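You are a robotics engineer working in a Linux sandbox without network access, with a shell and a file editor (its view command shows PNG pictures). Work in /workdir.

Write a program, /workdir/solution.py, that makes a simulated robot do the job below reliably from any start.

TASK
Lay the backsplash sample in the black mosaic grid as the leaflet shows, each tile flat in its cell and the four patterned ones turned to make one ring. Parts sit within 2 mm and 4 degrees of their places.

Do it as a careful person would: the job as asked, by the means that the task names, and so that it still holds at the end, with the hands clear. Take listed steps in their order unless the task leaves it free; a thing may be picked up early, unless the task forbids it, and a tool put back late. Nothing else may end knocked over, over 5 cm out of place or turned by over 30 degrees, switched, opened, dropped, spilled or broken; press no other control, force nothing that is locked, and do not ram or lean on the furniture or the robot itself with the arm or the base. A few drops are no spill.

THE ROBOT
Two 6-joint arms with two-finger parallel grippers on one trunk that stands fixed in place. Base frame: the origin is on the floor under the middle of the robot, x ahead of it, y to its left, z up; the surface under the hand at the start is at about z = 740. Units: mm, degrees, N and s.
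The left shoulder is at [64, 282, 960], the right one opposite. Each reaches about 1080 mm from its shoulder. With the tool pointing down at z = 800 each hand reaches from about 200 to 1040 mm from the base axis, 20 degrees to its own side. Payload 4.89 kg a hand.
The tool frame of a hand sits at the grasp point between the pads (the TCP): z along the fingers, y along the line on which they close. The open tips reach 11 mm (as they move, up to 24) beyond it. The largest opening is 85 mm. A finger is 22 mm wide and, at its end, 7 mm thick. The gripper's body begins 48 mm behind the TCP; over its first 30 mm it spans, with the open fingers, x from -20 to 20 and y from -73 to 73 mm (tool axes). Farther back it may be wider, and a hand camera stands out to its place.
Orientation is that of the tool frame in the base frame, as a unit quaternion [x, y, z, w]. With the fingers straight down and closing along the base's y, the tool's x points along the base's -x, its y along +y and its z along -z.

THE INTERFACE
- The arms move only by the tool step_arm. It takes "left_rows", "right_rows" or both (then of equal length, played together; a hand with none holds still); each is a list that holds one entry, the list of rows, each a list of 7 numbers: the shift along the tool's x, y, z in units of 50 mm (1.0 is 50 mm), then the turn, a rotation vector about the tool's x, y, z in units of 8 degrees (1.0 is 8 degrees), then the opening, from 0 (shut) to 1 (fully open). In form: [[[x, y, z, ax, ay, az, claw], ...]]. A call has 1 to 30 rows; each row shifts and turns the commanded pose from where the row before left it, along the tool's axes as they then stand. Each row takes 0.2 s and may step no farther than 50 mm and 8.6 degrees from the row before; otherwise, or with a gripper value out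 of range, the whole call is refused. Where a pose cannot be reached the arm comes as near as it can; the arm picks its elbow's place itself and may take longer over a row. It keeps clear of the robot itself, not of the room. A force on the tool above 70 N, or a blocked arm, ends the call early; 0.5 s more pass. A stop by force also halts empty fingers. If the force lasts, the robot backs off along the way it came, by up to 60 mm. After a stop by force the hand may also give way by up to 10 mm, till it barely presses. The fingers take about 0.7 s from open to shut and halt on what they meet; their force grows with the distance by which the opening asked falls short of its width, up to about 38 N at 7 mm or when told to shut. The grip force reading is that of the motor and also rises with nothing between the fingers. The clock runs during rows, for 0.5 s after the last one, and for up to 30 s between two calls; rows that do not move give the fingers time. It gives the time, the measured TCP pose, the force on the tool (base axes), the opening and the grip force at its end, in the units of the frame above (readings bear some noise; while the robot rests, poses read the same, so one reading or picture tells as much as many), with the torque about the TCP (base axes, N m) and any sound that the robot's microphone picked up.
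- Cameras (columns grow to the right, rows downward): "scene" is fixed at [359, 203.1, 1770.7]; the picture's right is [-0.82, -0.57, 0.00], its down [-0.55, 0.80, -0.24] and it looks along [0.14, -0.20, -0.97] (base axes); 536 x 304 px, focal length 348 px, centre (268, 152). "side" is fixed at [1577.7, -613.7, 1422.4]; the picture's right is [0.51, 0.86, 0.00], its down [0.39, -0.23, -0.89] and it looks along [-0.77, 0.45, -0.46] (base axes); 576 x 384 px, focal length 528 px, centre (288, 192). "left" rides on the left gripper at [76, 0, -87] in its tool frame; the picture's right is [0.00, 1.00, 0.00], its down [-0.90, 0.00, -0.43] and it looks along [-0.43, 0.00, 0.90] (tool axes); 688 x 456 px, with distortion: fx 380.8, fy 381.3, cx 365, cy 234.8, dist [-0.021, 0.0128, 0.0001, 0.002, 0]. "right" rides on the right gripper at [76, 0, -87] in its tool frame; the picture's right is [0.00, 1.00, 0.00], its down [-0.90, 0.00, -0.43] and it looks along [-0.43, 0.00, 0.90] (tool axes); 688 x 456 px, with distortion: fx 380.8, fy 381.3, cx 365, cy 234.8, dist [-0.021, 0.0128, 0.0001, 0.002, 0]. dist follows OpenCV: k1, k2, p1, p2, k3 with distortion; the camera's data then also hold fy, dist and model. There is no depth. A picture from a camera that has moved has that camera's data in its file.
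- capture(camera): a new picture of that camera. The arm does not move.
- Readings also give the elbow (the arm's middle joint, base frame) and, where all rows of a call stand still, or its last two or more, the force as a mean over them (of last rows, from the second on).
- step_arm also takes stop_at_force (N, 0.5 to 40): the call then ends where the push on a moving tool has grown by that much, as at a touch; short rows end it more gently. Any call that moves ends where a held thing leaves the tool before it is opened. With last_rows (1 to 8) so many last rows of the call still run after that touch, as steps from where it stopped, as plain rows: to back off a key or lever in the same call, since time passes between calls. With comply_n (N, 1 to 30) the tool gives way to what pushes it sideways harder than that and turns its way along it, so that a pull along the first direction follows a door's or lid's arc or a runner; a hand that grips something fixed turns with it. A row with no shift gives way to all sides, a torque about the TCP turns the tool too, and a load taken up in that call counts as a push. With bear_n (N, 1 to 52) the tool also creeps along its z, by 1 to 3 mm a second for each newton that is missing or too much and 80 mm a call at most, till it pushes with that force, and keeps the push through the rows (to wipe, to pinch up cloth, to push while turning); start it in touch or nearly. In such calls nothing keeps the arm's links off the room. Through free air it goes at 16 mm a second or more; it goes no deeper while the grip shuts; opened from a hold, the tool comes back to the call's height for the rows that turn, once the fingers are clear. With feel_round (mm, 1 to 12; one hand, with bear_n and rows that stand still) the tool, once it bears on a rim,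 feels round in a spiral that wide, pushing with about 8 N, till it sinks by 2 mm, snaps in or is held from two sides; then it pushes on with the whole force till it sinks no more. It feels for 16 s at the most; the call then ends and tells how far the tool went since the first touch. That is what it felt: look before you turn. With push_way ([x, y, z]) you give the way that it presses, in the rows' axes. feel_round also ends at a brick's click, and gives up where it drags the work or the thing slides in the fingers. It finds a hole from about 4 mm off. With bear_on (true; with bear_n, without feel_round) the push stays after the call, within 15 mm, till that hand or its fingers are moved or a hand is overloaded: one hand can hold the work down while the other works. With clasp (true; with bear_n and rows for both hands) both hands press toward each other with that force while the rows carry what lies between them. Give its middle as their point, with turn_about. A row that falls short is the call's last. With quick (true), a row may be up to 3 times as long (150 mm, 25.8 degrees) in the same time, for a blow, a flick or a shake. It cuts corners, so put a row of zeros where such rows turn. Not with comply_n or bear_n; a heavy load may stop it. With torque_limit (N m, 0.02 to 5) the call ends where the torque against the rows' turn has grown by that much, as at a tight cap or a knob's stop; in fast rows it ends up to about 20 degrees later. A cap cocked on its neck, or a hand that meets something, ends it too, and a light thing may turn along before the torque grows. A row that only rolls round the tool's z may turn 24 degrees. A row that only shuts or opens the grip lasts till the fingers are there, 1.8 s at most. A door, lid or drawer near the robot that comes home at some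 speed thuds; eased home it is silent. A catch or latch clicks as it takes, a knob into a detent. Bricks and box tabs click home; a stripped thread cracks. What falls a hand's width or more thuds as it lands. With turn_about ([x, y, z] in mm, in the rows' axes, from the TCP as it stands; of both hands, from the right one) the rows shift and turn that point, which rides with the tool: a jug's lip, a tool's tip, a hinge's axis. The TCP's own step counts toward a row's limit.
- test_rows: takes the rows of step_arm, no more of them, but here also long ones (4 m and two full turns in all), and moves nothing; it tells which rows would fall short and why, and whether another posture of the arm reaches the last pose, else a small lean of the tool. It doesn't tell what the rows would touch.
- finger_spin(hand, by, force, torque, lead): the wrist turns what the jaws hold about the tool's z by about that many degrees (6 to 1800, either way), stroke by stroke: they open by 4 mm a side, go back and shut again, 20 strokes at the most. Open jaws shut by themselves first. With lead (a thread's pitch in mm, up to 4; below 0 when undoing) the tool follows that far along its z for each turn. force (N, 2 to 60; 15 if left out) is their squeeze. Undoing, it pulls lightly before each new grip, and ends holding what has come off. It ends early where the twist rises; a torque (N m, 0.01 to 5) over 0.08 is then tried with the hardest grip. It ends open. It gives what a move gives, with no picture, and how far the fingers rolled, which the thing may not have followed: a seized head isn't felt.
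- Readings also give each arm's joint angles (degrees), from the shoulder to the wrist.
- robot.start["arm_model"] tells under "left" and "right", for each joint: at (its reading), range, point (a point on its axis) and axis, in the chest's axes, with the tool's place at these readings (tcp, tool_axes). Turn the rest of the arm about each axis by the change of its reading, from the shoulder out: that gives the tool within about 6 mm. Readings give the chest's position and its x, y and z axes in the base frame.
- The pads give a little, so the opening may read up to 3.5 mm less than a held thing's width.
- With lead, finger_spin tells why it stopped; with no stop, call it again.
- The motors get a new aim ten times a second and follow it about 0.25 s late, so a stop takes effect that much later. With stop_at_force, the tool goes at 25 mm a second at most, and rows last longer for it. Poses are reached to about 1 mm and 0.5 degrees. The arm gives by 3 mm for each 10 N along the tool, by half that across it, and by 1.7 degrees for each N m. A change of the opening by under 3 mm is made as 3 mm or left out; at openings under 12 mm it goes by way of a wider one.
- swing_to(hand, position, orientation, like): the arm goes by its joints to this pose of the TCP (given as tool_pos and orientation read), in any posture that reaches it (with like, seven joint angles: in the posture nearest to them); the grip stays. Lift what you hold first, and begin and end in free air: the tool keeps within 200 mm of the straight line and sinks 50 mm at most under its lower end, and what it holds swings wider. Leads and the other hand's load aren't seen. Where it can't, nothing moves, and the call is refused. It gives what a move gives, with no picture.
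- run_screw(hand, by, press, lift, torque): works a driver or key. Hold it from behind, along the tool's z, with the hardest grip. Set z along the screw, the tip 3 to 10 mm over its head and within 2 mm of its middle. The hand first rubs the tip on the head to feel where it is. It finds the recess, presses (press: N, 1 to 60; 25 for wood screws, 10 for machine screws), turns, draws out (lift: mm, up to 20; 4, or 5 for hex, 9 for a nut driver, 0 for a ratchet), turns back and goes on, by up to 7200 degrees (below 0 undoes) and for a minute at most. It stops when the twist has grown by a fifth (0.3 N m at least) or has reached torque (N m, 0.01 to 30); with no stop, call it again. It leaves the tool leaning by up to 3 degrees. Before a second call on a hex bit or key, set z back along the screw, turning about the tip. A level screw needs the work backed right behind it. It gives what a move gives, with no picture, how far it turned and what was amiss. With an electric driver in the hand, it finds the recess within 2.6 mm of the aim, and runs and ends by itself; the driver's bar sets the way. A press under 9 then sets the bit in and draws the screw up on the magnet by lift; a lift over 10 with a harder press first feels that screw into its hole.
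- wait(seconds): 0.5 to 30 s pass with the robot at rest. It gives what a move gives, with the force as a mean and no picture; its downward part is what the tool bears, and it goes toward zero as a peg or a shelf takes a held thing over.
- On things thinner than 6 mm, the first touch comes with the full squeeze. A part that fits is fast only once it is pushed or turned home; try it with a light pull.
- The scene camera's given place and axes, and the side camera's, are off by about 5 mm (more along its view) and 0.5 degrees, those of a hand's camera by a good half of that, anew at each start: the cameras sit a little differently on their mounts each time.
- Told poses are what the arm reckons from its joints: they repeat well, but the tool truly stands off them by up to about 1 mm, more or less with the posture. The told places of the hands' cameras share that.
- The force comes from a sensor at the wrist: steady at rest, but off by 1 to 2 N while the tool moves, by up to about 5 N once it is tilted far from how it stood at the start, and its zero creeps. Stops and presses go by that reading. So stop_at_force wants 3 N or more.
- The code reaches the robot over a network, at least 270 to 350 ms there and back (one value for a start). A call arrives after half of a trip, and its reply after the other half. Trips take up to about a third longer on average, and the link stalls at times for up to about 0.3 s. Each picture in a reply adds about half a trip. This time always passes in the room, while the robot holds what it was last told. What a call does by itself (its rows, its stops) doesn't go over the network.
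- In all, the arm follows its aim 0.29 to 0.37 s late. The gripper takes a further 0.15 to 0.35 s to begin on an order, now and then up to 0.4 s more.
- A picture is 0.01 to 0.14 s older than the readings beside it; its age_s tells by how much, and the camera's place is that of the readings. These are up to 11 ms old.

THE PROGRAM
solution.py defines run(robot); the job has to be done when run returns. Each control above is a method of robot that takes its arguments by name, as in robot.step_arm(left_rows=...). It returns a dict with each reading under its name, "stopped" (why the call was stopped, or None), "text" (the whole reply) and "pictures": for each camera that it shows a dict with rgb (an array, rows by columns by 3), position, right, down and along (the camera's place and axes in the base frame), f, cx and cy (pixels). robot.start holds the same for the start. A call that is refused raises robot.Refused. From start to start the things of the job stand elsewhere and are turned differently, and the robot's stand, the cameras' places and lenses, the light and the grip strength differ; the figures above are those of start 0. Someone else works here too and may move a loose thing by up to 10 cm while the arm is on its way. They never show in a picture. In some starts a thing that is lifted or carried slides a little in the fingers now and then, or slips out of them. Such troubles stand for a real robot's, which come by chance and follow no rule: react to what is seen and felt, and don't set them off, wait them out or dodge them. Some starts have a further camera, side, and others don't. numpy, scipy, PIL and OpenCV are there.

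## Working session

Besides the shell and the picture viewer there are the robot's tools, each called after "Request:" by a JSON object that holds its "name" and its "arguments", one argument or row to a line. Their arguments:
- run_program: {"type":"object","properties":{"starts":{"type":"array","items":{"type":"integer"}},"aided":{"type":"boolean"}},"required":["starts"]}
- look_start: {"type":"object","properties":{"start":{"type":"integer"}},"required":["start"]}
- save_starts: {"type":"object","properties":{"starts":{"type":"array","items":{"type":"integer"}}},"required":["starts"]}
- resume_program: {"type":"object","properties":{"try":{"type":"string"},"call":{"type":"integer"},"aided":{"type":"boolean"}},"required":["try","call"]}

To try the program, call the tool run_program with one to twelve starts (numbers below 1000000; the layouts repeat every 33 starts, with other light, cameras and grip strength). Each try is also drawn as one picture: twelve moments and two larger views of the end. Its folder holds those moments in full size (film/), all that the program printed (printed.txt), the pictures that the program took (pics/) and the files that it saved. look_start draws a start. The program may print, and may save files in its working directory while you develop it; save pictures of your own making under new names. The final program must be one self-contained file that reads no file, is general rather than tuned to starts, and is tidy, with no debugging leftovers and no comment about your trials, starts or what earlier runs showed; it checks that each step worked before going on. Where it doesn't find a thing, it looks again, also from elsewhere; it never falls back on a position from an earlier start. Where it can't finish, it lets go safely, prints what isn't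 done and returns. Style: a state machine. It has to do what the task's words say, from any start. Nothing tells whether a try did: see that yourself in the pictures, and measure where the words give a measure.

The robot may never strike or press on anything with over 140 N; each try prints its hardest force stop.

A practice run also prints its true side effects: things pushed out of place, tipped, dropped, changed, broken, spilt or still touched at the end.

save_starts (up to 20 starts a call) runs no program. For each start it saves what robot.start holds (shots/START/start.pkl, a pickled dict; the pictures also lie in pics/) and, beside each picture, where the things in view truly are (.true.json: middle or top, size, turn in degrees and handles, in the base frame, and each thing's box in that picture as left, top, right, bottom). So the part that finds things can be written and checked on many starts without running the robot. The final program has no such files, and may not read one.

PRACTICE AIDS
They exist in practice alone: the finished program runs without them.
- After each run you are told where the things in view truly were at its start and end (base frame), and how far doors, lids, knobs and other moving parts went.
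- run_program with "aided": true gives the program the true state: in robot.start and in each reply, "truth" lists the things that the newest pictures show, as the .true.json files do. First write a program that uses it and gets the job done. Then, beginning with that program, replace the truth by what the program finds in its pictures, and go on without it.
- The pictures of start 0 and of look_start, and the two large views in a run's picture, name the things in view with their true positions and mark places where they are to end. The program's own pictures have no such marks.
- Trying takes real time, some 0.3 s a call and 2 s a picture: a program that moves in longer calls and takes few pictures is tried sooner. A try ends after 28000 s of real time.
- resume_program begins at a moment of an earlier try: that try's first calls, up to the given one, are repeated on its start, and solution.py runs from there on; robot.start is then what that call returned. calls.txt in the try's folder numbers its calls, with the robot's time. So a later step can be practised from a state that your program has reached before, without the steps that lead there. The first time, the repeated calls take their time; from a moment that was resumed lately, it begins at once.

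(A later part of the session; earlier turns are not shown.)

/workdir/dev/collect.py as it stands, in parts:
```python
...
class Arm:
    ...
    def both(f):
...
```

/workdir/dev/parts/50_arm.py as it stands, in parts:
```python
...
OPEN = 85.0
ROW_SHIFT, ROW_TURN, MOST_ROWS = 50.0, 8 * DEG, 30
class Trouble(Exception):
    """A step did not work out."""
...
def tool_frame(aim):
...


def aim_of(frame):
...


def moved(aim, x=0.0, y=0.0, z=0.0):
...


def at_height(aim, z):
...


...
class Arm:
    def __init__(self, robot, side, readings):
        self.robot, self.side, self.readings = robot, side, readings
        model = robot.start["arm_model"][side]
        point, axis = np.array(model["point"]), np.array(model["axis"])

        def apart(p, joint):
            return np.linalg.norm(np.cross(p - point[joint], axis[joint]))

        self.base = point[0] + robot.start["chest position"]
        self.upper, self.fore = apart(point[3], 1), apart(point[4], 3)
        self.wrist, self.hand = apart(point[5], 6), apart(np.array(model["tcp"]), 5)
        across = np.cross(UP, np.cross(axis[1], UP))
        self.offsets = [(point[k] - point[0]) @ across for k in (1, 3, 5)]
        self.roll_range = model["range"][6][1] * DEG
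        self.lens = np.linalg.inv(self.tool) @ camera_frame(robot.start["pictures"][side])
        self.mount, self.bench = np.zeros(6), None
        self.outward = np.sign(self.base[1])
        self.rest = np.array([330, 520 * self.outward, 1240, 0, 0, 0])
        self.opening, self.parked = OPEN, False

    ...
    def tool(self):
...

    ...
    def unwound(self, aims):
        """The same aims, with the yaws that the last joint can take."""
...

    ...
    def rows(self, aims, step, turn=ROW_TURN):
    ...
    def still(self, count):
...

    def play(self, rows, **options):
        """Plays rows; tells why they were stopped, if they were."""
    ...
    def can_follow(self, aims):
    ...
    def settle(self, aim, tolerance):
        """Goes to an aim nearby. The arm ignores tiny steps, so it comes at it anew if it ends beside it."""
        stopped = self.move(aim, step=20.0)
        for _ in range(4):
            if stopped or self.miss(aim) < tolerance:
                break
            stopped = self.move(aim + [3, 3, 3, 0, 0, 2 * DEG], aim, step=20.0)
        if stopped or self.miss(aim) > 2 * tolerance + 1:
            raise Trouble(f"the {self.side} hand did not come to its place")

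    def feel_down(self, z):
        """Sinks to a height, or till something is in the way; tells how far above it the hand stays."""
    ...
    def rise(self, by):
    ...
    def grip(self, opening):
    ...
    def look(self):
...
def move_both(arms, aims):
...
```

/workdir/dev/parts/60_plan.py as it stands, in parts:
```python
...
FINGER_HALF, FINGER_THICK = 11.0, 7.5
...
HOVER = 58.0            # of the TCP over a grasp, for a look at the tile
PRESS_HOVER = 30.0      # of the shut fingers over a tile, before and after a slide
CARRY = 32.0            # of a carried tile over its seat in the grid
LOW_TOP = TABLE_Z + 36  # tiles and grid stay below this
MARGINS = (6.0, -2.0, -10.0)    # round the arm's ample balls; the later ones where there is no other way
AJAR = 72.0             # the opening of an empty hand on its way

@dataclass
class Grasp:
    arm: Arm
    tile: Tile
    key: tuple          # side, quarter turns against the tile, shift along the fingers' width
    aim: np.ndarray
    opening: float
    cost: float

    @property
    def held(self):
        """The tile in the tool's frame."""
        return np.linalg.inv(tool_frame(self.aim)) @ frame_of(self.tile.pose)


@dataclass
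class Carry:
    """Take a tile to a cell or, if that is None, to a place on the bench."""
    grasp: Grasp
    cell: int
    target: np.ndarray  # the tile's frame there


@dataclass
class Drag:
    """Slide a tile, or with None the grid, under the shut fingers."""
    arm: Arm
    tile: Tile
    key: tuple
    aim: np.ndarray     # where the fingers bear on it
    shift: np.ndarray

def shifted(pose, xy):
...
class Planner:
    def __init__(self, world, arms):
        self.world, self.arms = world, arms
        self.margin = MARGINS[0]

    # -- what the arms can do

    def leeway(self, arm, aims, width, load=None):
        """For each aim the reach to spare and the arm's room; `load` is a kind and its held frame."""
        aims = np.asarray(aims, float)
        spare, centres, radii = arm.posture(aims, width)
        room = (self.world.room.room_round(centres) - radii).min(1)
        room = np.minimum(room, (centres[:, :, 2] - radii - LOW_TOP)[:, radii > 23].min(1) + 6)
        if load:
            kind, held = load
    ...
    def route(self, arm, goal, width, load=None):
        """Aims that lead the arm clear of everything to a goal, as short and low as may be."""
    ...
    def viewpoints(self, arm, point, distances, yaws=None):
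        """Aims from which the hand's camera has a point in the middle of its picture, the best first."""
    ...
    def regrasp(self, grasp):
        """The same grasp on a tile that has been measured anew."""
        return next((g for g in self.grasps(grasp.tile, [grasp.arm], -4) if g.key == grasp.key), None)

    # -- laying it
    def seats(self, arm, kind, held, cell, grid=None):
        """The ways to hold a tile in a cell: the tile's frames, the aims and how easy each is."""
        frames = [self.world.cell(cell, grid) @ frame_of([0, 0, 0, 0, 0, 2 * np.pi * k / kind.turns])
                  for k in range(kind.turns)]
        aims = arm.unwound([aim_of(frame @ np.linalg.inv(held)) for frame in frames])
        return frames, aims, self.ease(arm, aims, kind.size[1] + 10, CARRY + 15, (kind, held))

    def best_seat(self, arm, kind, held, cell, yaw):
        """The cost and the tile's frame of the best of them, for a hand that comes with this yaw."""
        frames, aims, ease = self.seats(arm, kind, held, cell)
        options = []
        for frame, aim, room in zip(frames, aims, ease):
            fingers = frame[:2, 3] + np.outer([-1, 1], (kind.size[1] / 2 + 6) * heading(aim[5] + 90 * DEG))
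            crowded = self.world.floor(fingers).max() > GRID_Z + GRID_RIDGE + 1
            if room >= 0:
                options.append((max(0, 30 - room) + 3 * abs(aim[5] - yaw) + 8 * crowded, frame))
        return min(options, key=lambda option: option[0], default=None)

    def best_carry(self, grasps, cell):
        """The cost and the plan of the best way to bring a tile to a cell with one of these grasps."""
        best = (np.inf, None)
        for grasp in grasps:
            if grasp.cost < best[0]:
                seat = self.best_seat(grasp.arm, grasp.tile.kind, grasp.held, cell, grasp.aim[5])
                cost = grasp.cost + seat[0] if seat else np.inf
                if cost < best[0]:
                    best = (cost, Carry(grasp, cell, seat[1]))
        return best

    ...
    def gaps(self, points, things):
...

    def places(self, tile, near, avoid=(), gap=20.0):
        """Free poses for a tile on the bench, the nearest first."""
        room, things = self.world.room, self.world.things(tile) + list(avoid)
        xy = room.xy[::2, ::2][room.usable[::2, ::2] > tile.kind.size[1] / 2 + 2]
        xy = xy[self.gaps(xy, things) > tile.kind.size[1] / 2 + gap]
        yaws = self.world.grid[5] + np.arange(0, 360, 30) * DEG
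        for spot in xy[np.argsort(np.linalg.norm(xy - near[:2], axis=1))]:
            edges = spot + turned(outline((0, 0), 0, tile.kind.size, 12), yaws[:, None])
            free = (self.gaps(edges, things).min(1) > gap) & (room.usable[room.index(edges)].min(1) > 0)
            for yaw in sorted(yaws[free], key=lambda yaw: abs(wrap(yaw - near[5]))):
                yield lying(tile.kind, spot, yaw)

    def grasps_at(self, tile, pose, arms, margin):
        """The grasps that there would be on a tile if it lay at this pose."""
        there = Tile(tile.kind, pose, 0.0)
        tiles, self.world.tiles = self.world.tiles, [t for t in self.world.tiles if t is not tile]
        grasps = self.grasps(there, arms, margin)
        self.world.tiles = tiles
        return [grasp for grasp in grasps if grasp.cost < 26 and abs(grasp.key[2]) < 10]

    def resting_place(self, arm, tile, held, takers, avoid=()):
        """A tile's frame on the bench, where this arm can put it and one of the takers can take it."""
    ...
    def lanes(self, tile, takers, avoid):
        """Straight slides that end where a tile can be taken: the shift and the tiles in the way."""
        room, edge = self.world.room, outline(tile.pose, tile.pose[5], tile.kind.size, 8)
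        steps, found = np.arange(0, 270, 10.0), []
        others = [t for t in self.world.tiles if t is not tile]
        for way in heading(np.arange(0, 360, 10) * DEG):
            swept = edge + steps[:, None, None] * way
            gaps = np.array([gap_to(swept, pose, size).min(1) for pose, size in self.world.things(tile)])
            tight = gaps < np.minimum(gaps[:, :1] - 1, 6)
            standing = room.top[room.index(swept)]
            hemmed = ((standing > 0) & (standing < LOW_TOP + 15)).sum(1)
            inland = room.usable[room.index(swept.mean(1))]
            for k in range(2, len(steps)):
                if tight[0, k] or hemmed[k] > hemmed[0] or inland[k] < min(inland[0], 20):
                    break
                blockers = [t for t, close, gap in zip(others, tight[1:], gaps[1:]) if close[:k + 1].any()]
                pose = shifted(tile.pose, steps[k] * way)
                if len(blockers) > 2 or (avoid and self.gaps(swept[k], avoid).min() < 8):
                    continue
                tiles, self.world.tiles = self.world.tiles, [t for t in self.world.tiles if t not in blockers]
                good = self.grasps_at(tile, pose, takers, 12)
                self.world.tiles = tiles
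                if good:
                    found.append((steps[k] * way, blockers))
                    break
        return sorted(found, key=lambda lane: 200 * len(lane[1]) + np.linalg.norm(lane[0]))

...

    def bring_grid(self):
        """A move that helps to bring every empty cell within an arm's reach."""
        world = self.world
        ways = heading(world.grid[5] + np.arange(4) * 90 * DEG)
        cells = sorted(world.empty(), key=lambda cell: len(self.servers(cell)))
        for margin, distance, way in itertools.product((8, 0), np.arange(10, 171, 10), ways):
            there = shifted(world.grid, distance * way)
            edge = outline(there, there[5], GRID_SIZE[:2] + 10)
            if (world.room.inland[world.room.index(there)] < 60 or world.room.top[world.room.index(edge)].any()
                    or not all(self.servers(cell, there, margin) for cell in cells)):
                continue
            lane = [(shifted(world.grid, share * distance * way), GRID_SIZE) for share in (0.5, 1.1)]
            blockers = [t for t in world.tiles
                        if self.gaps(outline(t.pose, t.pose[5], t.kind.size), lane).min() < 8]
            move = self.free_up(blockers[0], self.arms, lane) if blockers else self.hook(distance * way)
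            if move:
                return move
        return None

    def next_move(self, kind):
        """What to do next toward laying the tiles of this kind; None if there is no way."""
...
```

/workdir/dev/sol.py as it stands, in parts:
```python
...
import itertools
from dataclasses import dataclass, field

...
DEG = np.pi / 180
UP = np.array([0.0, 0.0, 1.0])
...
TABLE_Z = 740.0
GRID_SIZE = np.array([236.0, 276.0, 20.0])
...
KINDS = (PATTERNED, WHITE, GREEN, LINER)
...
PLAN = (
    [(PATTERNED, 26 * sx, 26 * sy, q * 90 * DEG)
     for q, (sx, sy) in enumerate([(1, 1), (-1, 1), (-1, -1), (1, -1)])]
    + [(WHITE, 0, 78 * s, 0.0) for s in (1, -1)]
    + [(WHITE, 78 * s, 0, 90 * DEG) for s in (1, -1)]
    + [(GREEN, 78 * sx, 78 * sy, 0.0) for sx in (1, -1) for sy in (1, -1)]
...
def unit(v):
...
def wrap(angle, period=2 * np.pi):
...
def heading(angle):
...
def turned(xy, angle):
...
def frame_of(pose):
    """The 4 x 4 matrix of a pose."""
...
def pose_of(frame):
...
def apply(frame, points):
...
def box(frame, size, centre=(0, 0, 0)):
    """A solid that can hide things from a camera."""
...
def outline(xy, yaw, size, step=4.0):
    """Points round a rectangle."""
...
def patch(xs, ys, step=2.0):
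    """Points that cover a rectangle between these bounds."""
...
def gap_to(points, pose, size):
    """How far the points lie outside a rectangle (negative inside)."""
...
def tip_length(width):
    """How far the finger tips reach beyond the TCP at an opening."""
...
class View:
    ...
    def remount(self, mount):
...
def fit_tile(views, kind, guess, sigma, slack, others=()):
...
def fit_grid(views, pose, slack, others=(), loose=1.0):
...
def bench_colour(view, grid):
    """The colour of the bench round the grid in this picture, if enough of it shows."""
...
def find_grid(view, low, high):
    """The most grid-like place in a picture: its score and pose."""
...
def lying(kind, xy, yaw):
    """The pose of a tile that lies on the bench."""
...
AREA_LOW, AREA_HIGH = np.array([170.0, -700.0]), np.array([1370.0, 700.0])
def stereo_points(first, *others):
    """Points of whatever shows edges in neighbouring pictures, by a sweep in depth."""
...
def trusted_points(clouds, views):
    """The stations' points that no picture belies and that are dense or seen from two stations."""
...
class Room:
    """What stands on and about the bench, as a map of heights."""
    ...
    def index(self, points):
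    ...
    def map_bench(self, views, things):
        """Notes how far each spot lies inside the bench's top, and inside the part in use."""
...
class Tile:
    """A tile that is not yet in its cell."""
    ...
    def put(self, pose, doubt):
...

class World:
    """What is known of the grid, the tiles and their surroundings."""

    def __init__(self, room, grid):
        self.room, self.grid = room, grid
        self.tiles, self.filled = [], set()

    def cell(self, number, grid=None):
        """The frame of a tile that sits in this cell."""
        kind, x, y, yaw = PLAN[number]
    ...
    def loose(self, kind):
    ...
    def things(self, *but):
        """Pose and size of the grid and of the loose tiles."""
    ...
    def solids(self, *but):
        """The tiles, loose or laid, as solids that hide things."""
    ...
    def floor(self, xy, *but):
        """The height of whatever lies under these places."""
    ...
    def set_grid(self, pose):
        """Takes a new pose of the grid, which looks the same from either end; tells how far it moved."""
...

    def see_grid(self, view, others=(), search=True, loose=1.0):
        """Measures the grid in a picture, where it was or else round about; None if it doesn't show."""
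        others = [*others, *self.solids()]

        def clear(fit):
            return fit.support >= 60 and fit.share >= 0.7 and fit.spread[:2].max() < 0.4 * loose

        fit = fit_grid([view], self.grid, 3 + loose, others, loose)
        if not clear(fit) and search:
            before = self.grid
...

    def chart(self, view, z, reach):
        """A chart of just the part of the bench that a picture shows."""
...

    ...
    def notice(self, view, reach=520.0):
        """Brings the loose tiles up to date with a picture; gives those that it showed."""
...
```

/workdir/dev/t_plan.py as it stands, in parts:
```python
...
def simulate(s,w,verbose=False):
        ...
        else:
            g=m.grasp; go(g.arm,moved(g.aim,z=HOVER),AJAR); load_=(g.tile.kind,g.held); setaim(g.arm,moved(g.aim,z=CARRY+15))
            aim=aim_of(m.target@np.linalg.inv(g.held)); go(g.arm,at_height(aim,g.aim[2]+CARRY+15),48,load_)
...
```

```bash
cd /workdir/dev; python3 - <<'E'
p='parts/45_world.py'; s=open(p).read()
a=s.index('    def see_grid'); b=s.index('    def chart(self')
s=s[:a]+'''    def see_grid(self, view, others=(), loose=1.0):
        """Measures the grid in a picture, about where it was; None if it doesn't show there."""
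        fit = fit_grid([view], self.grid, 3 + loose, [*others, *self.solids()], loose)
        if fit.support < 60 or fit.share < 0.7 or fit.spread[:2].max() > 0.4 * loose:
            return None
        self.set_grid(fit.pose)
        return fit

    def seek_grid(self, view, others=(), loose=1.0):
        """The same for a grid that may have been moved."""
        before = self.grid
        fit = self.see_grid(view, others, loose)
        if fit is None:
            self.set_grid(find_grid(view, before[:2] - 330, before[:2] + 330)[1])
            fit = self.see_grid(view, others, max(loose, 5))
        if fit is None:
            self.grid = before
        return fit

    def see_laid(self, views, cell, slack=3.0):
        """Measures the tile that should sit in a cell."""
        sigma = [slack, slack, 1.5, 3 * DEG, 3 * DEG, slack * DEG]
        return fit_tile(views, PLAN[cell][0], self.cell(cell), sigma, slack, self.solids(cell))

'''+s[b:]
s=s.replace('''class World:
''','''@dataclass
class Load:
    """A tile in a hand."""
    tile: Tile
    quarter: int
    held: np.ndarray    # its frame in the tool's

    def solid(self, view):
        return box(view.tool @ self.held, np.add(self.tile.kind.size, 2))

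    def measure(self, view):
        """Finds how the tile sits between the fingers; tells whether the picture shows it there."""
        square_on = frame_of([0, 0, 0, 0, 0, self.quarter * 90 * DEG])
        guess, sigma = view.tool @ self.held @ square_on, [5, 1, 1, 0.4 * DEG, 3 * DEG, 0.6 * DEG]
        best = None
        for starts in (itertools.product((0, 4, -4, 9, -9), [0], [0]),
                       itertools.product((0, 6, -6, 13, -13), (0, -3), (0, 10, -10, 22, -22))):
            for slide, sink, pitch in starts:
                start = guess @ frame_of([slide, 0, sink, 0, pitch * DEG, 0])
                fit = fit_tile([view], self.tile.kind, start, sigma, 2.5)
                if best is None or fit.share > best.share + 0.02:
                    best = fit
            if best.share > 0.85:
                break
        if best.share > 0.6:
            self.held = np.linalg.inv(view.tool) @ best.frame @ np.linalg.inv(square_on)
        return best.share > 0.6


class World:
''')
open(p,'w').write(s)

p='parts/60_plan.py'; s=open(p).read()
s=s.replace('''    def best_seat(self, arm, kind, held, cell, yaw):''','''    def best_seat(self, arm, kind, held, cell, yaw, margin=0.0):''')
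s=s.replace("            if room >= 0:\n                options.append((max(0, 30 - room)","            if room >= margin:\n                options.append((max(0, 30 - room)")
s=s.replace('''    def best_carry(self''','''    def lowest(self, aim, width):
        """The least height of the TCP at which the fingertips stay clear of what lies below."""
        one = patch((-FINGER_HALF, FINGER_HALF), (width / 2 + 0.5, width / 2 + FINGER_THICK))
        under = self.world.floor(aim[:2] + turned(np.vstack([one, -one]), aim[5])).max()
        return under + tip_length(width) + FINGER_HALF * np.hypot(*aim[3:5])

    def best_carry(self''')
open(p,'w').write(s)
E
cat > parts/70_job.py <<'E'
# ------------------------------------------------------------------- the job

STATIONS = ((455, 1245, -9 * DEG), (490, 1280, 27 * DEG))   # x, z and lean for a look at the bench
MOST_STEPS, MOST_TROUBLES, MOST_SURVEYS = 500, 45, 3


class Lost(Trouble):
    """The tile has left the hand."""


class Job:
    """A state machine: each state is a method that gives the next one."""

    def __init__(self, robot):
        self.robot, readings = robot, dict(robot.start)
        self.arms = [Arm(robot, side, readings) for side in ("left", "right")]
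        self.arm = self.arms[1]
        self.world = self.planner = self.move = self.load = None
        self.stations, self.surveys = [], 0
        self.unsearched = []
        self.pulled = np.zeros(2)

    def run(self):
        state, troubles = self.survey, 0
        for _ in range(MOST_STEPS):
            try:
                state = state()
            except (Trouble, self.robot.Refused) as trouble:
                print(f"{state.__name__}: {trouble}")
                troubles += 1
                state = self.recover if troubles <= MOST_TROUBLES else None
            if state is None:
                break
        self.finish()

    # -- moving and looking

    def held_on(self, stopped):
        """Checks, after a move, that it ran through and that the load is still there."""
        if self.load and stopped:
            self.arm.grip(0)
        if self.load and self.arm.width < self.load.tile.kind.size[1] - 5:
            raise Lost(f"the {self.load.tile.kind.name} tile left the hand")
        if stopped:
            raise Trouble(f"the {self.arm.side} arm was stopped: {stopped}")

    def travel(self, goal):
        arm, load = self.arm, self.load and (self.load.tile.kind, self.load.held)
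        ways = self.planner.route(arm, goal, arm.width if load else max(arm.width, arm.opening), load)
        way = next((way for way in itertools.islice(ways, 6) if arm.can_follow(way)), None)
        if way is None:
            raise Trouble(f"the {arm.side} arm has no way to {np.round(goal[:3])}")
        arm.parked = False
        self.held_on(arm.move(*way, step=25.0 if load else 45.0))

    def park(self, arm):
        if not arm.parked:
            self.arm = arm
            self.travel(arm.rest)
            arm.parked = True

    def go(self, arm, goal, opening=None):
        """Brings an arm to a goal, with the other one out of its way."""
        for other in self.arms:
            if other is not arm:
                self.park(other)
        self.arm = arm
        if opening is not None:
            arm.opening = opening
        self.travel(goal)

    def view_of(self, point, distances):
        """A picture of a place, by the arm at work if it can."""
        arms = [self.arm] if self.load else sorted(self.arms, key=lambda arm: arm is not self.arm)
        for some in (distances, np.add(distances, 200)):
            for arm in arms:
                for aim in self.planner.viewpoints(arm, point, some)[:3]:
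                    try:
                        self.go(arm, aim, None if self.load else AJAR)
                    except NoWay:
                        continue
                    return arm.look()
        raise Trouble(f"no camera gets a view of {np.round(point)}")

    def find_grid_again(self):
        """Finds the grid after it has been moved."""
        for distances in ((260, 320), (400, 480)):
            view = self.view_of(self.world.grid[:3], distances)
            if self.world.seek_grid(view, [self.load.solid(view)] if self.load else []):
                return
        raise Trouble("the grid does not show")

    # -- getting to know the bench

    def survey(self):
        """Takes pictures from high up, finds the grid in them and maps what stands round it."""
        self.surveys += 1
        for arm in self.arms:
            if self.planner:
                self.park(arm)
            arm.opening = OPEN
        move_both(self.arms, [at_height(arm.aim, max(arm.aim[2], 1150)) for arm in self.arms])
        self.stations, aside = [], 230 + 40 * (self.surveys - 1)
        for x, z, lean in STATIONS:
            pictures = []
            for back, out in ((0, 0), (0, 80), (70, 0)):
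                dx, dz = back * heading(lean + 25 * DEG)
                move_both(self.arms, [np.array([x - dx, arm.outward * (aside + out), z - dz, lean, 0, 0])
                                      for arm in self.arms])
                pictures.append([arm.look() for arm in self.arms])
            for arm, views in zip(self.arms, zip(*pictures)):
                self.stations.append((arm, views[0], apply(np.linalg.inv(views[0].frame), stereo_points(*views))))
        move_both(self.arms, [arm.rest for arm in self.arms])
        for arm in self.arms:
            arm.parked = True
        views = [view for _, view, _ in self.stations]
        score, grid = max((find_grid(view, AREA_LOW, AREA_HIGH) for view in views), key=lambda found: found[0])
        for arm in self.arms:
            colours = [bench_colour(view, grid) for own, view, _ in self.stations if own is arm]
            arm.bench = next((colour for colour in colours if colour is not None), None)
        if score < 0.7 or any(arm.bench is None for arm in self.arms):
            print("survey: the grid does not show")
            return self.survey if self.surveys < MOST_SURVEYS else None
        if self.world is None:
            self.world = World(None, grid)
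            self.planner = Planner(self.world, self.arms)
        self.world.set_grid(grid)
        self.surveyed_grid = self.world.grid
        self.map_room()
        return self.calibrate

    def map_room(self):
        for arm, view, _ in self.stations:
            view.remount(arm.mount)
            view.bench = arm.bench
        points = trusted_points([apply(view.frame, cloud) for _, view, cloud in self.stations],
                                [view for _, view, _ in self.stations])
        self.world.room = Room(points, self.surveyed_grid, self.world.things()[1:])

    def calibrate(self):
        """Finds how a hand's camera truly sits, by looks at the grid from several sides."""
        arm = next((arm for arm in self.arms if not arm.calibrated), None)
        if arm is None:
            return self.take_stock
        world, fits, yaws = self.world, [], []
        for distance in (280, 200, 300, 220, 260, 240, 320, 210):
            options = self.planner.viewpoints(arm, world.grid[:3], np.array([0, 50, 110]) + distance)
            if not options:
                break
            aim = max(options, key=lambda aim: min([70 * DEG] + [abs(wrap(aim[5] - yaw)) for yaw in yaws]))
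            yaws.append(aim[5])
            try:
                self.go(arm, aim, OPEN)
            except NoWay:
                continue
            before, fit = world.grid, world.seek_grid(arm.look(), loose=8.0)
            if np.linalg.norm(world.grid[:2] - before[:2]) > 14:
                fits, yaws = [], yaws[-1:]
            fits += [fit] if fit else []
            if len(fits) == 4:
                break
        if len(fits) < 3:
            raise Trouble(f"the {arm.side} camera got too few views of the grid")
        mount, grid, miss = solve_mount(fits)
        if miss > 0.7:
            raise Trouble(f"the {arm.side} camera's views of the grid do not agree")
        arm.mount, arm.calibrated = mount, True
        world.set_grid(grid)
        self.close_views += [fit.edges[0].view for fit in fits]
        return self.calibrate

    def take_stock(self):
        """Finds the tiles and the free parts of the bench in the pictures so far."""
        world, views = self.world, [view for _, view, _ in self.stations]
        grid, world.grid, world.tiles = world.grid, self.surveyed_grid, []
        self.map_room()
        for view in views:
            world.notice(view, 1150)
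        self.map_room()
        world.grid = grid
        for view in self.close_views:
            world.notice(view)
        world.room.map_bench(views, [(self.surveyed_grid, GRID_SIZE)] + world.things())
        self.close_views, self.unsearched = [], world.search_spots()
        return self.choose

    # -- deciding

    def choose(self):
        """Picks the next move toward the first of the leaflet's steps that is not done."""
        world = self.world
        if not world.empty():
            return self.return_grid
        if self.unsearched and any(len(world.loose(kind)) < len(world.empty(kind)) for kind in KINDS):
            return self.search
        self.move = self.planner.next_move(PLAN[world.empty()[0]][0])
        if isinstance(self.move, Carry):
            return self.pick
        if isinstance(self.move, Drag):
            return self.drag_tile if self.move.tile else self.pull_grid
        print(f"choose: no way to lay a {PLAN[world.empty()[0]][0].name} tile")
        return self.survey if self.surveys < MOST_SURVEYS else None

    def search(self):
        """Looks at the next place where a missing tile may lie."""
        self.world.notice(self.view_of(np.r_[self.unsearched.pop(0), TABLE_Z + 10], (260, 330, 400)), 700)
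        return self.choose

    def miss_tile(self, tile, near):
        if tile in self.world.tiles:
            self.world.tiles.remove(tile)
        self.unsearched = [near[:2], *self.world.search_spots(near)]

    def confirm(self, tile, view):
        """Tells whether a tile still lies where it is to be taken; looks once more if the picture doesn't show it."""
        if tile in self.world.notice(view):
            return True
        if tile in self.world.tiles and tile not in self.world.notice(self.view_of(tile.pose[:3], (200, 260)), 700):
            self.miss_tile(tile, tile.pose)
        elif tile not in self.world.tiles:
            self.miss_tile(tile, tile.pose)
        return False

    # -- carrying a tile

    def pick(self):
        grasp = self.move.grasp
        arm, tile, key = grasp.arm, grasp.tile, grasp.key
        tile.barred.add(key)
        for _ in range(3):
            self.go(arm, moved(grasp.aim, z=HOVER), AJAR)
            if not self.confirm(tile, arm.look()):
                return self.choose
            grasp = self.planner.regrasp(grasp)
            if grasp is None:
                return self.choose
            if arm.miss(grasp.aim) < 25:
                break
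        arm.opening = grasp.opening
        arm.move(moved(grasp.aim, z=30), step=20.0)
        arm.settle(moved(grasp.aim, z=16), 1.0)
        short = arm.feel_down(grasp.aim[2])
        if short > 1.8 or arm.miss(grasp.aim) > 3:
            raise Trouble(f"the fingers stay {short:.1f} mm short of their grasp")
        arm.grip(0)
        if abs(arm.width - tile.kind.size[1]) > 3.5:
            raise Trouble(f"the fingers shut to {arm.width:.1f} mm on the {tile.kind.name} tile")
        self.world.tiles.remove(tile)
        self.load = Load(tile, key[1], gripped(arm.tool, tile.pose, key[1]))
        self.held_on(arm.move(at_height(arm.aim, max(arm.aim[2] + 15, CARRY_Z)), step=12.0))
        return self.carry

    def seat(self):
        """The aim that puts the load where it is to go; None if the arm can't bring it there."""
        arm, load, move = self.arm, self.load, self.move
        if move.cell is not None:
            seat = self.planner.best_seat(arm, load.tile.kind, load.held, move.cell, arm.aim[5], -6)
            move.target = seat and seat[1]
        return None if move.target is None else arm.unwound(aim_of(move.target @ np.linalg.inv(load.held)))

    def carry(self):
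        """Brings the load over its place, and there measures both."""
        arm, load, world = self.arm, self.load, self.world
        for _ in range(5):
            aim = self.seat()
            if aim is None:
                break
            self.go(arm, at_height(aim, CARRY_Z))
            view = arm.look()
            if not load.measure(view):
                break
            view.blockers.append(load.solid(view))
            if self.move.cell is None:
                world.notice(view)
                if not self.planner.is_free(load.tile.kind, pose_of(self.move.target)):
                    break
            elif world.see_grid(view) is None:
                self.find_grid_again()
                continue
            aim = self.seat()
            if aim is not None and arm.miss(aim) < 8:
                return self.lay
        raise Trouble(f"the {load.tile.kind.name} tile can't be brought to its place")

    def lay(self):
        """Lowers the load as far as the fingers can go, and lets go of it."""
        arm, load, move, world = self.arm, self.load, self.move, self.world
        aim, width = self.seat(), load.tile.kind.size[1]
        lowest = max(aim[2], self.planner.lowest(aim, width) + 1.0)
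        arm.settle(at_height(aim, max(lowest + 5, aim[2] + 13)), 0.7)
        self.held_on(None)
        short = arm.feel_down(lowest)
        self.held_on(None)
        if short > 2.5:
            raise Trouble(f"the {load.tile.kind.name} tile stays {short:.1f} mm short of its place")
        self.let_go()
        if move.cell is None:
            load.tile.put(lying(load.tile.kind, move.target[:2, 3], pose_of(move.target)[5]), 3.0)
            world.tiles.append(load.tile)
            return self.choose
        world.filled.add(move.cell)
        return self.check

    def let_go(self):
        arm, self.load = self.arm, None
        arm.grip(arm.width + 9)
        arm.rise(14)
        arm.opening = AJAR
        arm.rise(HOVER - 14)

    def check(self):
        """Looks whether the tile just laid sits in its cell."""
        view = self.arm.look()
        self.world.see_grid(view)
        fit = self.world.see_laid([view], self.move.cell)
        return self.choose

    # -- sliding things

    def slide(self, move, force):
        """Presses the shut fingers on something and draws it along; tells how far they went."""
        arm, aim = move.arm, move.aim
        self.go(arm, moved(aim, z=PRESS_HOVER), 0.0)
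        arm.grip(0)
        arm.settle(moved(aim, z=12), 1.5)
        off = arm.feel_down(aim[2] - 7) - 7
        if abs(off) > 4.5:
            raise Trouble(f"the fingers meet something {off:.1f} mm off the expected height")
        start, press = arm.aim, {"bear_n": force, "push_way": list(map(float, -UP @ arm.tool[:3, :3]))}
        stopped = arm.play(arm.still(3), **press)
        for _ in range(8):
            rest = start[:2] + move.shift - arm.aim[:2]
            if stopped or rest @ unit(move.shift) < 3:
                break
            stopped = arm.play(arm.rows([moved(arm.aim, *rest)], 5.0)[:MOST_ROWS], **press)
        went = arm.aim[:2] - start[:2]
        arm.move(moved(arm.aim, *(-2 * unit(went)), 6), moved(arm.aim, z=PRESS_HOVER), step=15.0)
        return went

    def drag_tile(self):
        """Slides a tile to where it can be taken."""
        tile, world = self.move.tile, self.world
        if tile.doubt > 2.5:
            before = tile.pose
            if tile not in world.notice(self.view_of(tile.pose[:3], (220, 280, 350)), 750):
                self.miss_tile(tile, before)
            tile.doubt = min(tile.doubt, 2.5)
            return self.choose
        tile.barred.add(self.move.key)
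        before, barred = tile.pose, tile.barred
        tile.put(shifted(before, self.slide(self.move, 5.0)), 10.0)
        if tile not in world.notice(self.view_of(tile.pose[:3], (220, 280, 350)), 750):
            self.miss_tile(tile, tile.pose)
        for other in world.loose(tile.kind):
            if np.linalg.norm(other.pose[:2] - before[:2]) < 8:
                other.barred |= barred
        return self.choose

    def pull_grid(self):
        """Pulls the grid nearer, so that the arms reach all of its cells."""
        world = self.world
        before = world.grid
        self.go(self.move.arm, moved(self.move.aim, z=HOVER + 30), AJAR)
        if world.see_grid(self.arm.look()) is None:
            self.find_grid_again()
        if np.linalg.norm(world.grid[:2] - before[:2]) > 2:
            return self.choose
        self.move.shift = self.move.shift + 4 * unit(self.move.shift)
        world.grid = shifted(before, self.slide(self.move, 11.0))
        self.find_grid_again()
        self.pulled += world.grid[:2] - before[:2]
        return self.choose

    def return_grid(self):
        """Pushes the grid back by as much as it was pulled."""
        world = self.world
        if np.linalg.norm(self.pulled) < 15:
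            return self.inspect
        self.find_grid_again()
        push = self.planner.shove(-self.pulled)
        if push is None:
            print("return_grid: the grid can't be pushed back")
            return self.inspect
        arm, before = push.arm, world.grid
        self.go(arm, moved(push.aim, z=HOVER), OPEN)
        arm.settle(moved(push.aim, z=30), 1.5)
        if arm.feel_down(push.aim[2]) > 2.5:
            raise Trouble("the fingers don't get down beside the grid")
        arm.move(moved(push.aim, *push.shift), step=5.0, stop_at_force=35.0)
        went = arm.aim[:2] - push.aim[:2]
        arm.move(moved(arm.aim, *(-8 * unit(went))), moved(arm.aim, *(-8 * unit(went)), HOVER), step=15.0)
        world.grid = shifted(before, went - SHOVE_GAP * unit(went))
        self.find_grid_again()
        gained = world.grid[:2] - before[:2]
        self.pulled += gained
        return self.return_grid if np.linalg.norm(gained) > 8 else self.inspect

    # -- ending

    def inspect(self):
        self.find_grid_again()
        return None

    def recover(self):
        """Gets the hand up and clear after a step that went wrong."""
        arm, load = self.arm, self.load
        if self.planner is None:
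            return None
        if load and arm.width < load.tile.kind.size[1] - 5:
            self.load = load = None
            self.unsearched = [arm.aim[:2], *self.world.search_spots(arm.aim)]
        if load is None and arm.opening == 0 and arm.width > 4:
            arm.grip(arm.width + 9)
        if arm.aim[2] < CARRY_Z - 3:
            arm.move(at_height(arm.aim, CARRY_Z), step=12.0)
        if load:
            load.tile.pose = pose_of(arm.tool @ load.held)
            self.move.cell, self.move.target = None, self.planner.resting_place(arm, load.tile, load.held, self.arms)
            return self.carry
        return self.choose if all(arm.calibrated for arm in self.arms) else self.calibrate

    def finish(self):
        for arm in self.arms if self.planner else ():
            try:
                self.park(arm)
            except Trouble as trouble:
                print(f"finish: {trouble}")
        empty = self.world.empty() if self.world else range(len(PLAN))
        if empty:
            print("Not done: cells without their tile:", ", ".join(PLAN[cell][0].name for cell in empty))
        else:
            print("Done: all tiles are laid.")


def run(robot):
    Job(robot).run()
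E
python3 - <<'E'
p='parts/70_job.py'; s=open(p).read()
s=s.replace('''class Lost(Trouble):
    """The tile has left the hand."""
''','''class NoWay(Trouble):
    """An arm can't get to a place; it has not moved."""
''')
s=s.replace("raise Lost(","raise Trouble(").replace('''raise Trouble(f"the {arm.side} arm has no way''','''raise NoWay(f"the {arm.side} arm has no way''')
s=s.replace("        self.stations, self.surveys = [], 0\n","        self.stations, self.close_views, self.surveyed_grid, self.surveys = [], [], None, 0\n")
open(p,'w').write(s)
p='parts/50_arm.py'; s=open(p).read()
s=s.replace("self.mount, self.bench = np.zeros(6), None","self.mount, self.calibrated, self.bench = np.zeros(6), False, None")
open(p,'w').write(s)
p='parts/45_world.py'; s=open(p).read()
s=s.replace('''@dataclass
class Load:''','''def gripped(tool, pose, quarter):
    """A tile's frame in the tool's, once the fingers have shut on it and squared it up."""
    square_on = frame_of([0, 0, 0, 0, 0, quarter * 90 * DEG])
    held = np.linalg.inv(tool) @ frame_of(pose) @ square_on
    pitch = np.arctan2(-held[2, 0], -held[0, 0])
    return frame_of([held[0, 3], 0, held[2, 3], 0, np.pi - pitch, 0]) @ np.linalg.inv(square_on)


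@dataclass
class Load:''')
s=s.replace('''    def chart(self''','''    def search_spots(self, near=None):
        """Places from which to look the bench over, those near a given one first."""
        room, spots = self.room, []
        left = room.xy[::4, ::4][room.usable[::4, ::4] > 0]
        left = left[gap_to(left, self.grid, GRID_SIZE) > 0]
        while len(left):
            apart = np.linalg.norm(left[:, None] - left, axis=-1)
            best = (apart < 150).sum(1).argmax()
            spots.append(left[best])
            left = left[apart[best] >= 150]
        return spots if near is None else sorted(spots, key=lambda spot: np.linalg.norm(spot - near[:2]))

    def chart(self''')
open(p,'w').write(s)
p='parts/60_plan.py'; s=open(p).read()
s=s.replace('''LOW_TOP = TABLE_Z''','''CARRY_Z = TABLE_Z + 72  # of the TCP with a load
SHOVE_GAP = 8.0         # between the fingers and the grid before a push
LOW_TOP = TABLE_Z''')
s=s.replace('''CARRY = 32.0            # of a carried tile over its seat in the grid
''','')
s=s.replace("self.ease(arm, aims, kind.size[1] + 10, CARRY + 15, (kind, held))","self.ease(arm, aims, kind.size[1] + 10, HOVER - 10, (kind, held))")
s=s.replace('''        return next((g for g in self.grasps(grasp.tile, [grasp.arm], -4) if g.key == grasp.key), None)
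''','''        there = Tile(grasp.tile.kind, grasp.tile.pose, 0.0)
        found = self.without([grasp.tile], self.grasps, there, [grasp.arm], -4)
        return next((replace(g, tile=grasp.tile) for g in found if g.key == grasp.key), None)
''')
s=s.replace('''    # -- what the arms can do
''','''    def without(self, tiles, plan, *arguments):
        """What a plan gives with some tiles out of the way."""
        known, self.world.tiles = self.world.tiles, [t for t in self.world.tiles if t not in tiles]
        result = plan(*arguments)
        self.world.tiles = known
        return result

    # -- what the arms can do
''')
s=s.replace('''        there = Tile(tile.kind, pose, 0.0)
        tiles, self.world.tiles = self.world.tiles, [t for t in self.world.tiles if t is not tile]
        grasps = self.grasps(there, arms, margin)
        self.world.tiles = tiles
''','''        grasps = self.without([tile], self.grasps, Tile(tile.kind, pose, 0.0), arms, margin)
''')
s=s.replace('''                tiles, self.world.tiles = self.world.tiles, [t for t in self.world.tiles if t not in blockers]
                good = self.grasps_at(tile, pose, takers, 12)
                self.world.tiles = tiles
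                if good:
''','''                if self.without(blockers, self.grasps_at, tile, pose, takers, 12):
''')
s=s.replace('''    def places(self''','''    def is_free(self, kind, pose):
        return self.gaps(outline(pose, pose[5], kind.size), self.world.things()).min() > 8

    def places(self''')
s=s.replace('''    def bring_grid(self):''','''    def shove(self, shift):
        """A push on a side of the grid with both open fingers, for the greater part of a shift."""
        grid = self.world.grid
        side = round(wrap(np.arctan2(shift[1], shift[0]) - grid[5]) / (90 * DEG))
        yaw = grid[5] + side * 90 * DEG
        way = heading(yaw)
        xy = grid[:2] - (GRID_SIZE[side % 2] / 2 + FINGER_HALF + SHOVE_GAP) * way
        shift, options = (shift @ way + SHOVE_GAP) * way, []
        for arm, turn in itertools.product(self.arms, (0, np.pi)):
            aim = arm.unwound([*xy, TABLE_Z + 4.5 + tip_length(OPEN), 0, 0, yaw + turn])
            ease = self.ease(arm, np.linspace(aim, moved(aim, *shift), 4), OPEN, HOVER).min()
            options += [(min(ease, 30) - 5 * arm.parked - turn, Drag(arm, None, (), aim, shift))] if ease >= -6 else []
        return max(options, key=lambda option: option[0], default=(0, None))[1]

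    def bring_grid(self):''')
open(p,'w').write(s)
p='parts/10_base.py'; s=open(p).read()
s=s.replace("from dataclasses import dataclass, field","from dataclasses import dataclass, field, replace")
open(p,'w').write(s)
E
sed -i 's/CARRY+15/47/g' t_plan.py
cat > wrap.py <<'E'


# ======================= dev wrapper (not part of the final program) =======================
import pickle, time, traceback, functools
LOG = []
def log(*a):
    LOG.append(' '.join(str(x) for x in a))
def r1(x, n=1):
    return np.round(np.asarray(x, float), n).tolist()
def p6(p):
    return r1(np.r_[p[:3], np.asarray(p[3:6]) / DEG])
class Rec:
    def __init__(self, robot):
        self._r, self.start, self.Refused, self.calls, self.truth, self.t = robot, robot.start, robot.Refused, [], robot.start.get('truth'), 0
        self.hardest = 0
    def __getattr__(self, name):
        def call(**k):
            reply = getattr(self._r, name)(**k)
            keep = {a: b for a, b in reply.items() if a != 'pictures'}
            keep['pictures'] = {c: {**p, 'rgb': cv2.imencode('.png', np.asarray(p['rgb'], np.uint8), [cv2.IMWRITE_PNG_COMPRESSION, 1])[1]} for c, p in reply.get('pictures', {}).items()}
            self.calls.append((name, k, keep))
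            if name == 'capture' and 'truth' in reply: self.truth = reply['truth']
            self.t = reply.get('t', self.t)
            if name == 'step_arm':
                side = 'left' if 'left_rows' in k else 'right'
                if reply['stopped'] or 'short' in reply['text'] or 'sound' in reply['text'].lower():
                    extra = [l for l in reply['text'].split('\n') if 'short' in l or 'sound' in l.lower()]
                    log(f'   #{len(self.calls)} stop:', reply['stopped'], extra, r1(reply[side + '_tool_pos']), 'F', reply[side + '_ft_force'], 'w', reply[side + '_gripper_width'])
            if name == 'test_rows' and 'short' in reply['text']: log(f'   #{len(self.calls)} test:', reply['text'][:170])
            if name == 'capture': log(f'   #{len(self.calls)} pic', k['camera'])
            return reply
        return call
REC = None
def true_of(name, xy):
    c = [t for t in REC.truth or [] if name in t['name']]
    if not c: return None
    t = min(c, key=lambda t: np.linalg.norm(np.array(t['centre'][:2]) - xy[:2]))
    return t
def err(name, pose, period):
    t = true_of(name, pose)
    if t is None: return ''
    return f"err {r1(pose[:3] - t['centre'])} {wrap(pose[5] / DEG - t['yaw'], period):.1f} tilt {t['tilt']}"
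def spy(cls, name, after):
    f = getattr(cls, name)
    @functools.wraps(f)
    def g(self, *a, **k):
        out = f(self, *a, **k)
        try: after(self, out, *a, **k)
        except Exception: log('spy failed', name, traceback.format_exc()[-300:])
        return out
    setattr(cls, name, g)
def state_spy(name):
    f = getattr(Job, name)
    @functools.wraps(f)
    def g(self):
        m = self.move; d = ''
        if name == 'pick': d = f'{m.grasp.tile.kind.name} {p6(m.grasp.tile.pose)} {m.grasp.key} open {m.grasp.opening} cost {m.grasp.cost:.0f} -> cell {m.cell} margin {self.planner.margin}'
        if name in ('drag_tile', 'pull_grid'): d = f'{m.tile and (m.tile.kind.name, p6(m.tile.pose))} {m.arm.side} {p6(m.aim)} shift {r1(m.shift)} margin {self.planner.margin}'
        if name != 'choose': log(f'#{len(REC.calls)} t={REC.t:.0f} cpu={time.process_time() - T0:.0f}', name.upper(), d)
        try: return f(self)
        except Trouble as e:
            log('  TROUBLE', e); raise
    setattr(Job, name, g)
for _n in STATES_ if 'STATES_' in dir() else [n for n in ('survey calibrate take_stock choose search pick carry lay check nudge drag_tile pull_grid return_grid inspect recover look_for_stray set_aside finish').split() if hasattr(Job, n)]: state_spy(_n)
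def _grid(w, fit, view, others=(), loose=1.0):
    log('   grid', fit and f'{p6(fit.pose)} n {fit.support} share {fit.share:.2f} {err("grid", fit.pose, 180)}')
spy(World, 'see_grid', _grid)
def _laid(w, fit, views, cell, *a, **k):
    t = true_of(PLAN[cell][0].name, w.cell(cell)[:3, 3]); c = pose_of(w.cell(cell))
    log(f'   laid {cell} shift {p6(fit.shift)} n {fit.support} share {fit.share:.2f}', t and f"true off {r1(np.array(t['centre']) - c[:3])} {wrap(t['yaw'] - c[5] / DEG, 360 / PLAN[cell][0].turns):.0f} tilt {t['tilt']}")
spy(World, 'see_laid', _laid)
def _notice(w, shown, view, *a, **k):
    e = [(np.linalg.norm(t.pose[:2] - (true_of(t.kind.name, t.pose) or {'centre': t.pose})['centre'][:2]), t) for t in shown]
    log(f'   notice {len(shown)} known', [len(w.loose(k)) for k in KINDS], 'errs', [(t.kind.name[0], round(d, 1)) for d, t in e if d > 1.5])
spy(World, 'notice', _notice)
def _measure(l, ok, view):
    sq = frame_of([0, 0, 0, 0, 0, l.quarter * 90 * DEG])
    log('   held', ok, p6(pose_of(np.linalg.inv(frame_of([0, 0, 0, 0, np.pi, 0])) @ l.held @ sq)), err(l.tile.kind.name, pose_of(view.tool @ l.held), 360 / l.tile.kind.turns))
spy(Load, 'measure', _measure)
spy(Arm, 'feel_down', lambda a, out, z: log(f'   feel {out:.1f} at {p6(a.aim)} F {r1(a.force)}'))
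spy(Arm, 'settle', lambda a, out, aim, tol: log(f'   settled #{len(REC.calls)} off {p6(a.aim - a.unwound(aim))}'))
spy(Planner, 'regrasp', lambda p, g, old: log('   regrasp', g and f'{p6(g.aim)} open {g.opening} cost {g.cost:.0f}', err(old.tile.kind.name, old.tile.pose, 360 / old.tile.kind.turns)))
_solve = solve_mount
def solve_mount(fits):
    out = _solve(fits); log('   mount', r1(np.r_[out[0][:3], out[0][3:] / DEG], 2), 'grid', p6(out[1]), f'miss {out[2]:.2f}', err('grid', out[1], 180)); return out
T0 = 0
def run(robot):
    global REC, T0, JOB
    T0 = time.process_time(); REC = Rec(robot); JOB = Job(REC)
    try: JOB.run()
    except Exception:
        log(traceback.format_exc()); print(traceback.format_exc()[-600:])
    finally:
        print(f'calls {len(REC.calls)} pics {sum(c[0] == "capture" for c in REC.calls)} t {REC.t:.0f} cpu {time.process_time() - T0:.0f}')
        if not hasattr(robot, 'replaying'):
            open('log.txt', 'w').write('\n'.join(LOG) + '\n')
            pickle.dump((robot.start, REC.calls), open('calls.pkl', 'wb'))
E
cat > mk.sh <<'E'
#!/bin/bash
# dev build: solution.py = program + logging wrapper
cd /workdir/dev; ./build.sh; cat sol.py wrap.py > soldev.py; cp soldev.py ../solution.py; python3 -c "import soldev"
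E
chmod +x mk.sh
cat > replay.py <<'E'
import pickle,sys,glob,cv2,numpy as np
class End(Exception): pass
class Replay:
    replaying=True
    class Refused(Exception): pass
    def __init__(self,d,upto=None):
        self.start,self.calls=pickle.load(open(d+'/calls.pkl','rb')); self.k=0; self.upto=upto or len(self.calls)
    def __getattr__(self,name):
        def call(**k):
            if self.k>=self.upto: raise End(f'end at {self.k}')
            n,a,r=self.calls[self.k]
            if n!=name: raise End(f'diverged at {self.k}: {name} vs {n}')
            self.k+=1
            return {**r,'pictures':{c:{**p,'rgb':cv2.imdecode(p['rgb'],1)} for c,p in r['pictures'].items()}}
        return call
def rdir(x): return x if '/' in x else sorted(glob.glob(f'/workdir/runs/*_start{x}'))[-1]
def replay(x,upto=None):
    import soldev; soldev.LOG.clear(); soldev.run(Replay(rdir(x),upto)); return soldev.JOB
if __name__=='__main__':
    import soldev
    replay(sys.argv[1],int(sys.argv[2]) if len(sys.argv)>2 else None); open('/workdir/dev/replay.txt','w').write('\n'.join(soldev.LOG))
E
./mk.sh; python3 - <<'E'
import sys; sys.path.insert(0,'/workdir/dev')
from sol import *
for q in range(4):
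    pose=np.array([500,10,745,0,0.1,0.3]); tool=tool_frame(np.array([503,11,764,0,0,0.3+q*np.pi/2]))
    print(np.abs(gripped(tool,pose,q)-np.linalg.inv(tool)@frame_of(pose)).max(1).round(2), np.abs(gripped(tool,pose,q)-np.linalg.inv(tool)@frame_of(pose))[:3,:3].max().round(3))
E
```

```text
[0.   0.07 0.   0.  ] 0.0
[0.   3.16 0.1  0.  ] 0.1
[0.   0.07 0.   0.  ] 0.0
[0.   3.16 0.1  0.  ] 0.1
```

Request:
{"name": "run_program", "arguments": {
  "starts": [0],
  "aided": true
}}

```text
start 0: the program ran to its end; ended at 991 s after 537 calls; force stops 0; side effects: none; picture: runs/013_start0/film.png
truly, at the start (base frame, mm): mosaic grid middle [594.0, 42.0, 750.0], turned 0.0 degrees; patterned tile middle [370.0, -16.0, 745.0], turned -4.0 degrees; long white tile middle [405.0, 104.0, 745.0], turned 67.0 degrees; green tile middle [391.0, -95.0, 745.0], turned -83.0 degrees; blue liner tile middle [246.0, -37.0, 748.0], turned 52.0 degrees; patterned tile middle [762.0, -18.0, 745.0], turned 53.0 degrees; long white tile middle [754.0, 98.0, 745.0], turned 90.0 degrees; green tile middle [941.0, -30.0, 745.0], turned 108.0 degrees; blue liner tile middle [871.0, -126.0, 748.0], turned 165.0 degrees; patterned tile middle [241.0, 152.0, 745.0], turned 165.0 degrees; long white tile middle [323.0, 98.0, 745.0], turned 90.0 degrees; green tile middle [323.0, -86.0, 745.0], turned 0.0 degrees; blue liner tile middle [386.0, 215.0, 748.0], turned 1.0 degrees; patterned tile middle [860.0, -37.0, 745.0], turned 163.0 degrees; long white tile middle [860.0, 100.0, 745.0], turned 97.0 degrees; green tile middle [941.0, 154.0, 745.0], turned 88.0 degrees
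truly, at the end (base frame, mm): mosaic grid middle [594.0, 42.0, 750.0], turned 0.0 degrees; patterned tile middle [620.0, 68.0, 760.0], turned -1.0 degrees; long white tile middle [595.0, 121.0, 760.0], turned 0.0 degrees; green tile middle [672.0, -37.0, 760.0], turned -90.0 degrees; blue liner tile middle [246.0, -37.0, 748.0], turned 52.0 degrees; patterned tile middle [568.0, 68.0, 760.0], turned 90.0 degrees; long white tile middle [516.0, 42.0, 760.0], turned 89.0 degrees; green tile middle [517.0, 120.0, 760.0], turned 90.0 degrees; blue liner tile middle [645.0, -72.0, 763.0], turned 180.0 degrees; patterned tile middle [568.0, 17.0, 760.0], turned 180.0 degrees; long white tile middle [672.0, 42.0, 760.0], turned 90.0 degrees; green tile middle [673.0, 120.0, 760.0], turned 0.0 degrees; blue liner tile middle [542.0, 157.0, 763.0], turned 180.0 degrees; patterned tile middle [620.0, 17.0, 760.0], turned -90.0 degrees; long white tile middle [594.0, -36.0, 760.0], turned 180.0 degrees; green tile middle [516.0, -36.0, 760.0], turned 90.0 degrees
carry: the blue liner tile can't be brought to its place
choose: no way to lay a blue liner tile
choose: no way to lay a blue liner tile
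survey: the grid does not show
Not done: cells without their tile: blue liner
calls 537 pics 134 t 991 cpu 180
```

```bash
cd /workdir/runs/013_start0; grep -v " pic " log.txt | cut -c1-230 | head -150
```

```text
grep: log.txt: No such file or directory
```

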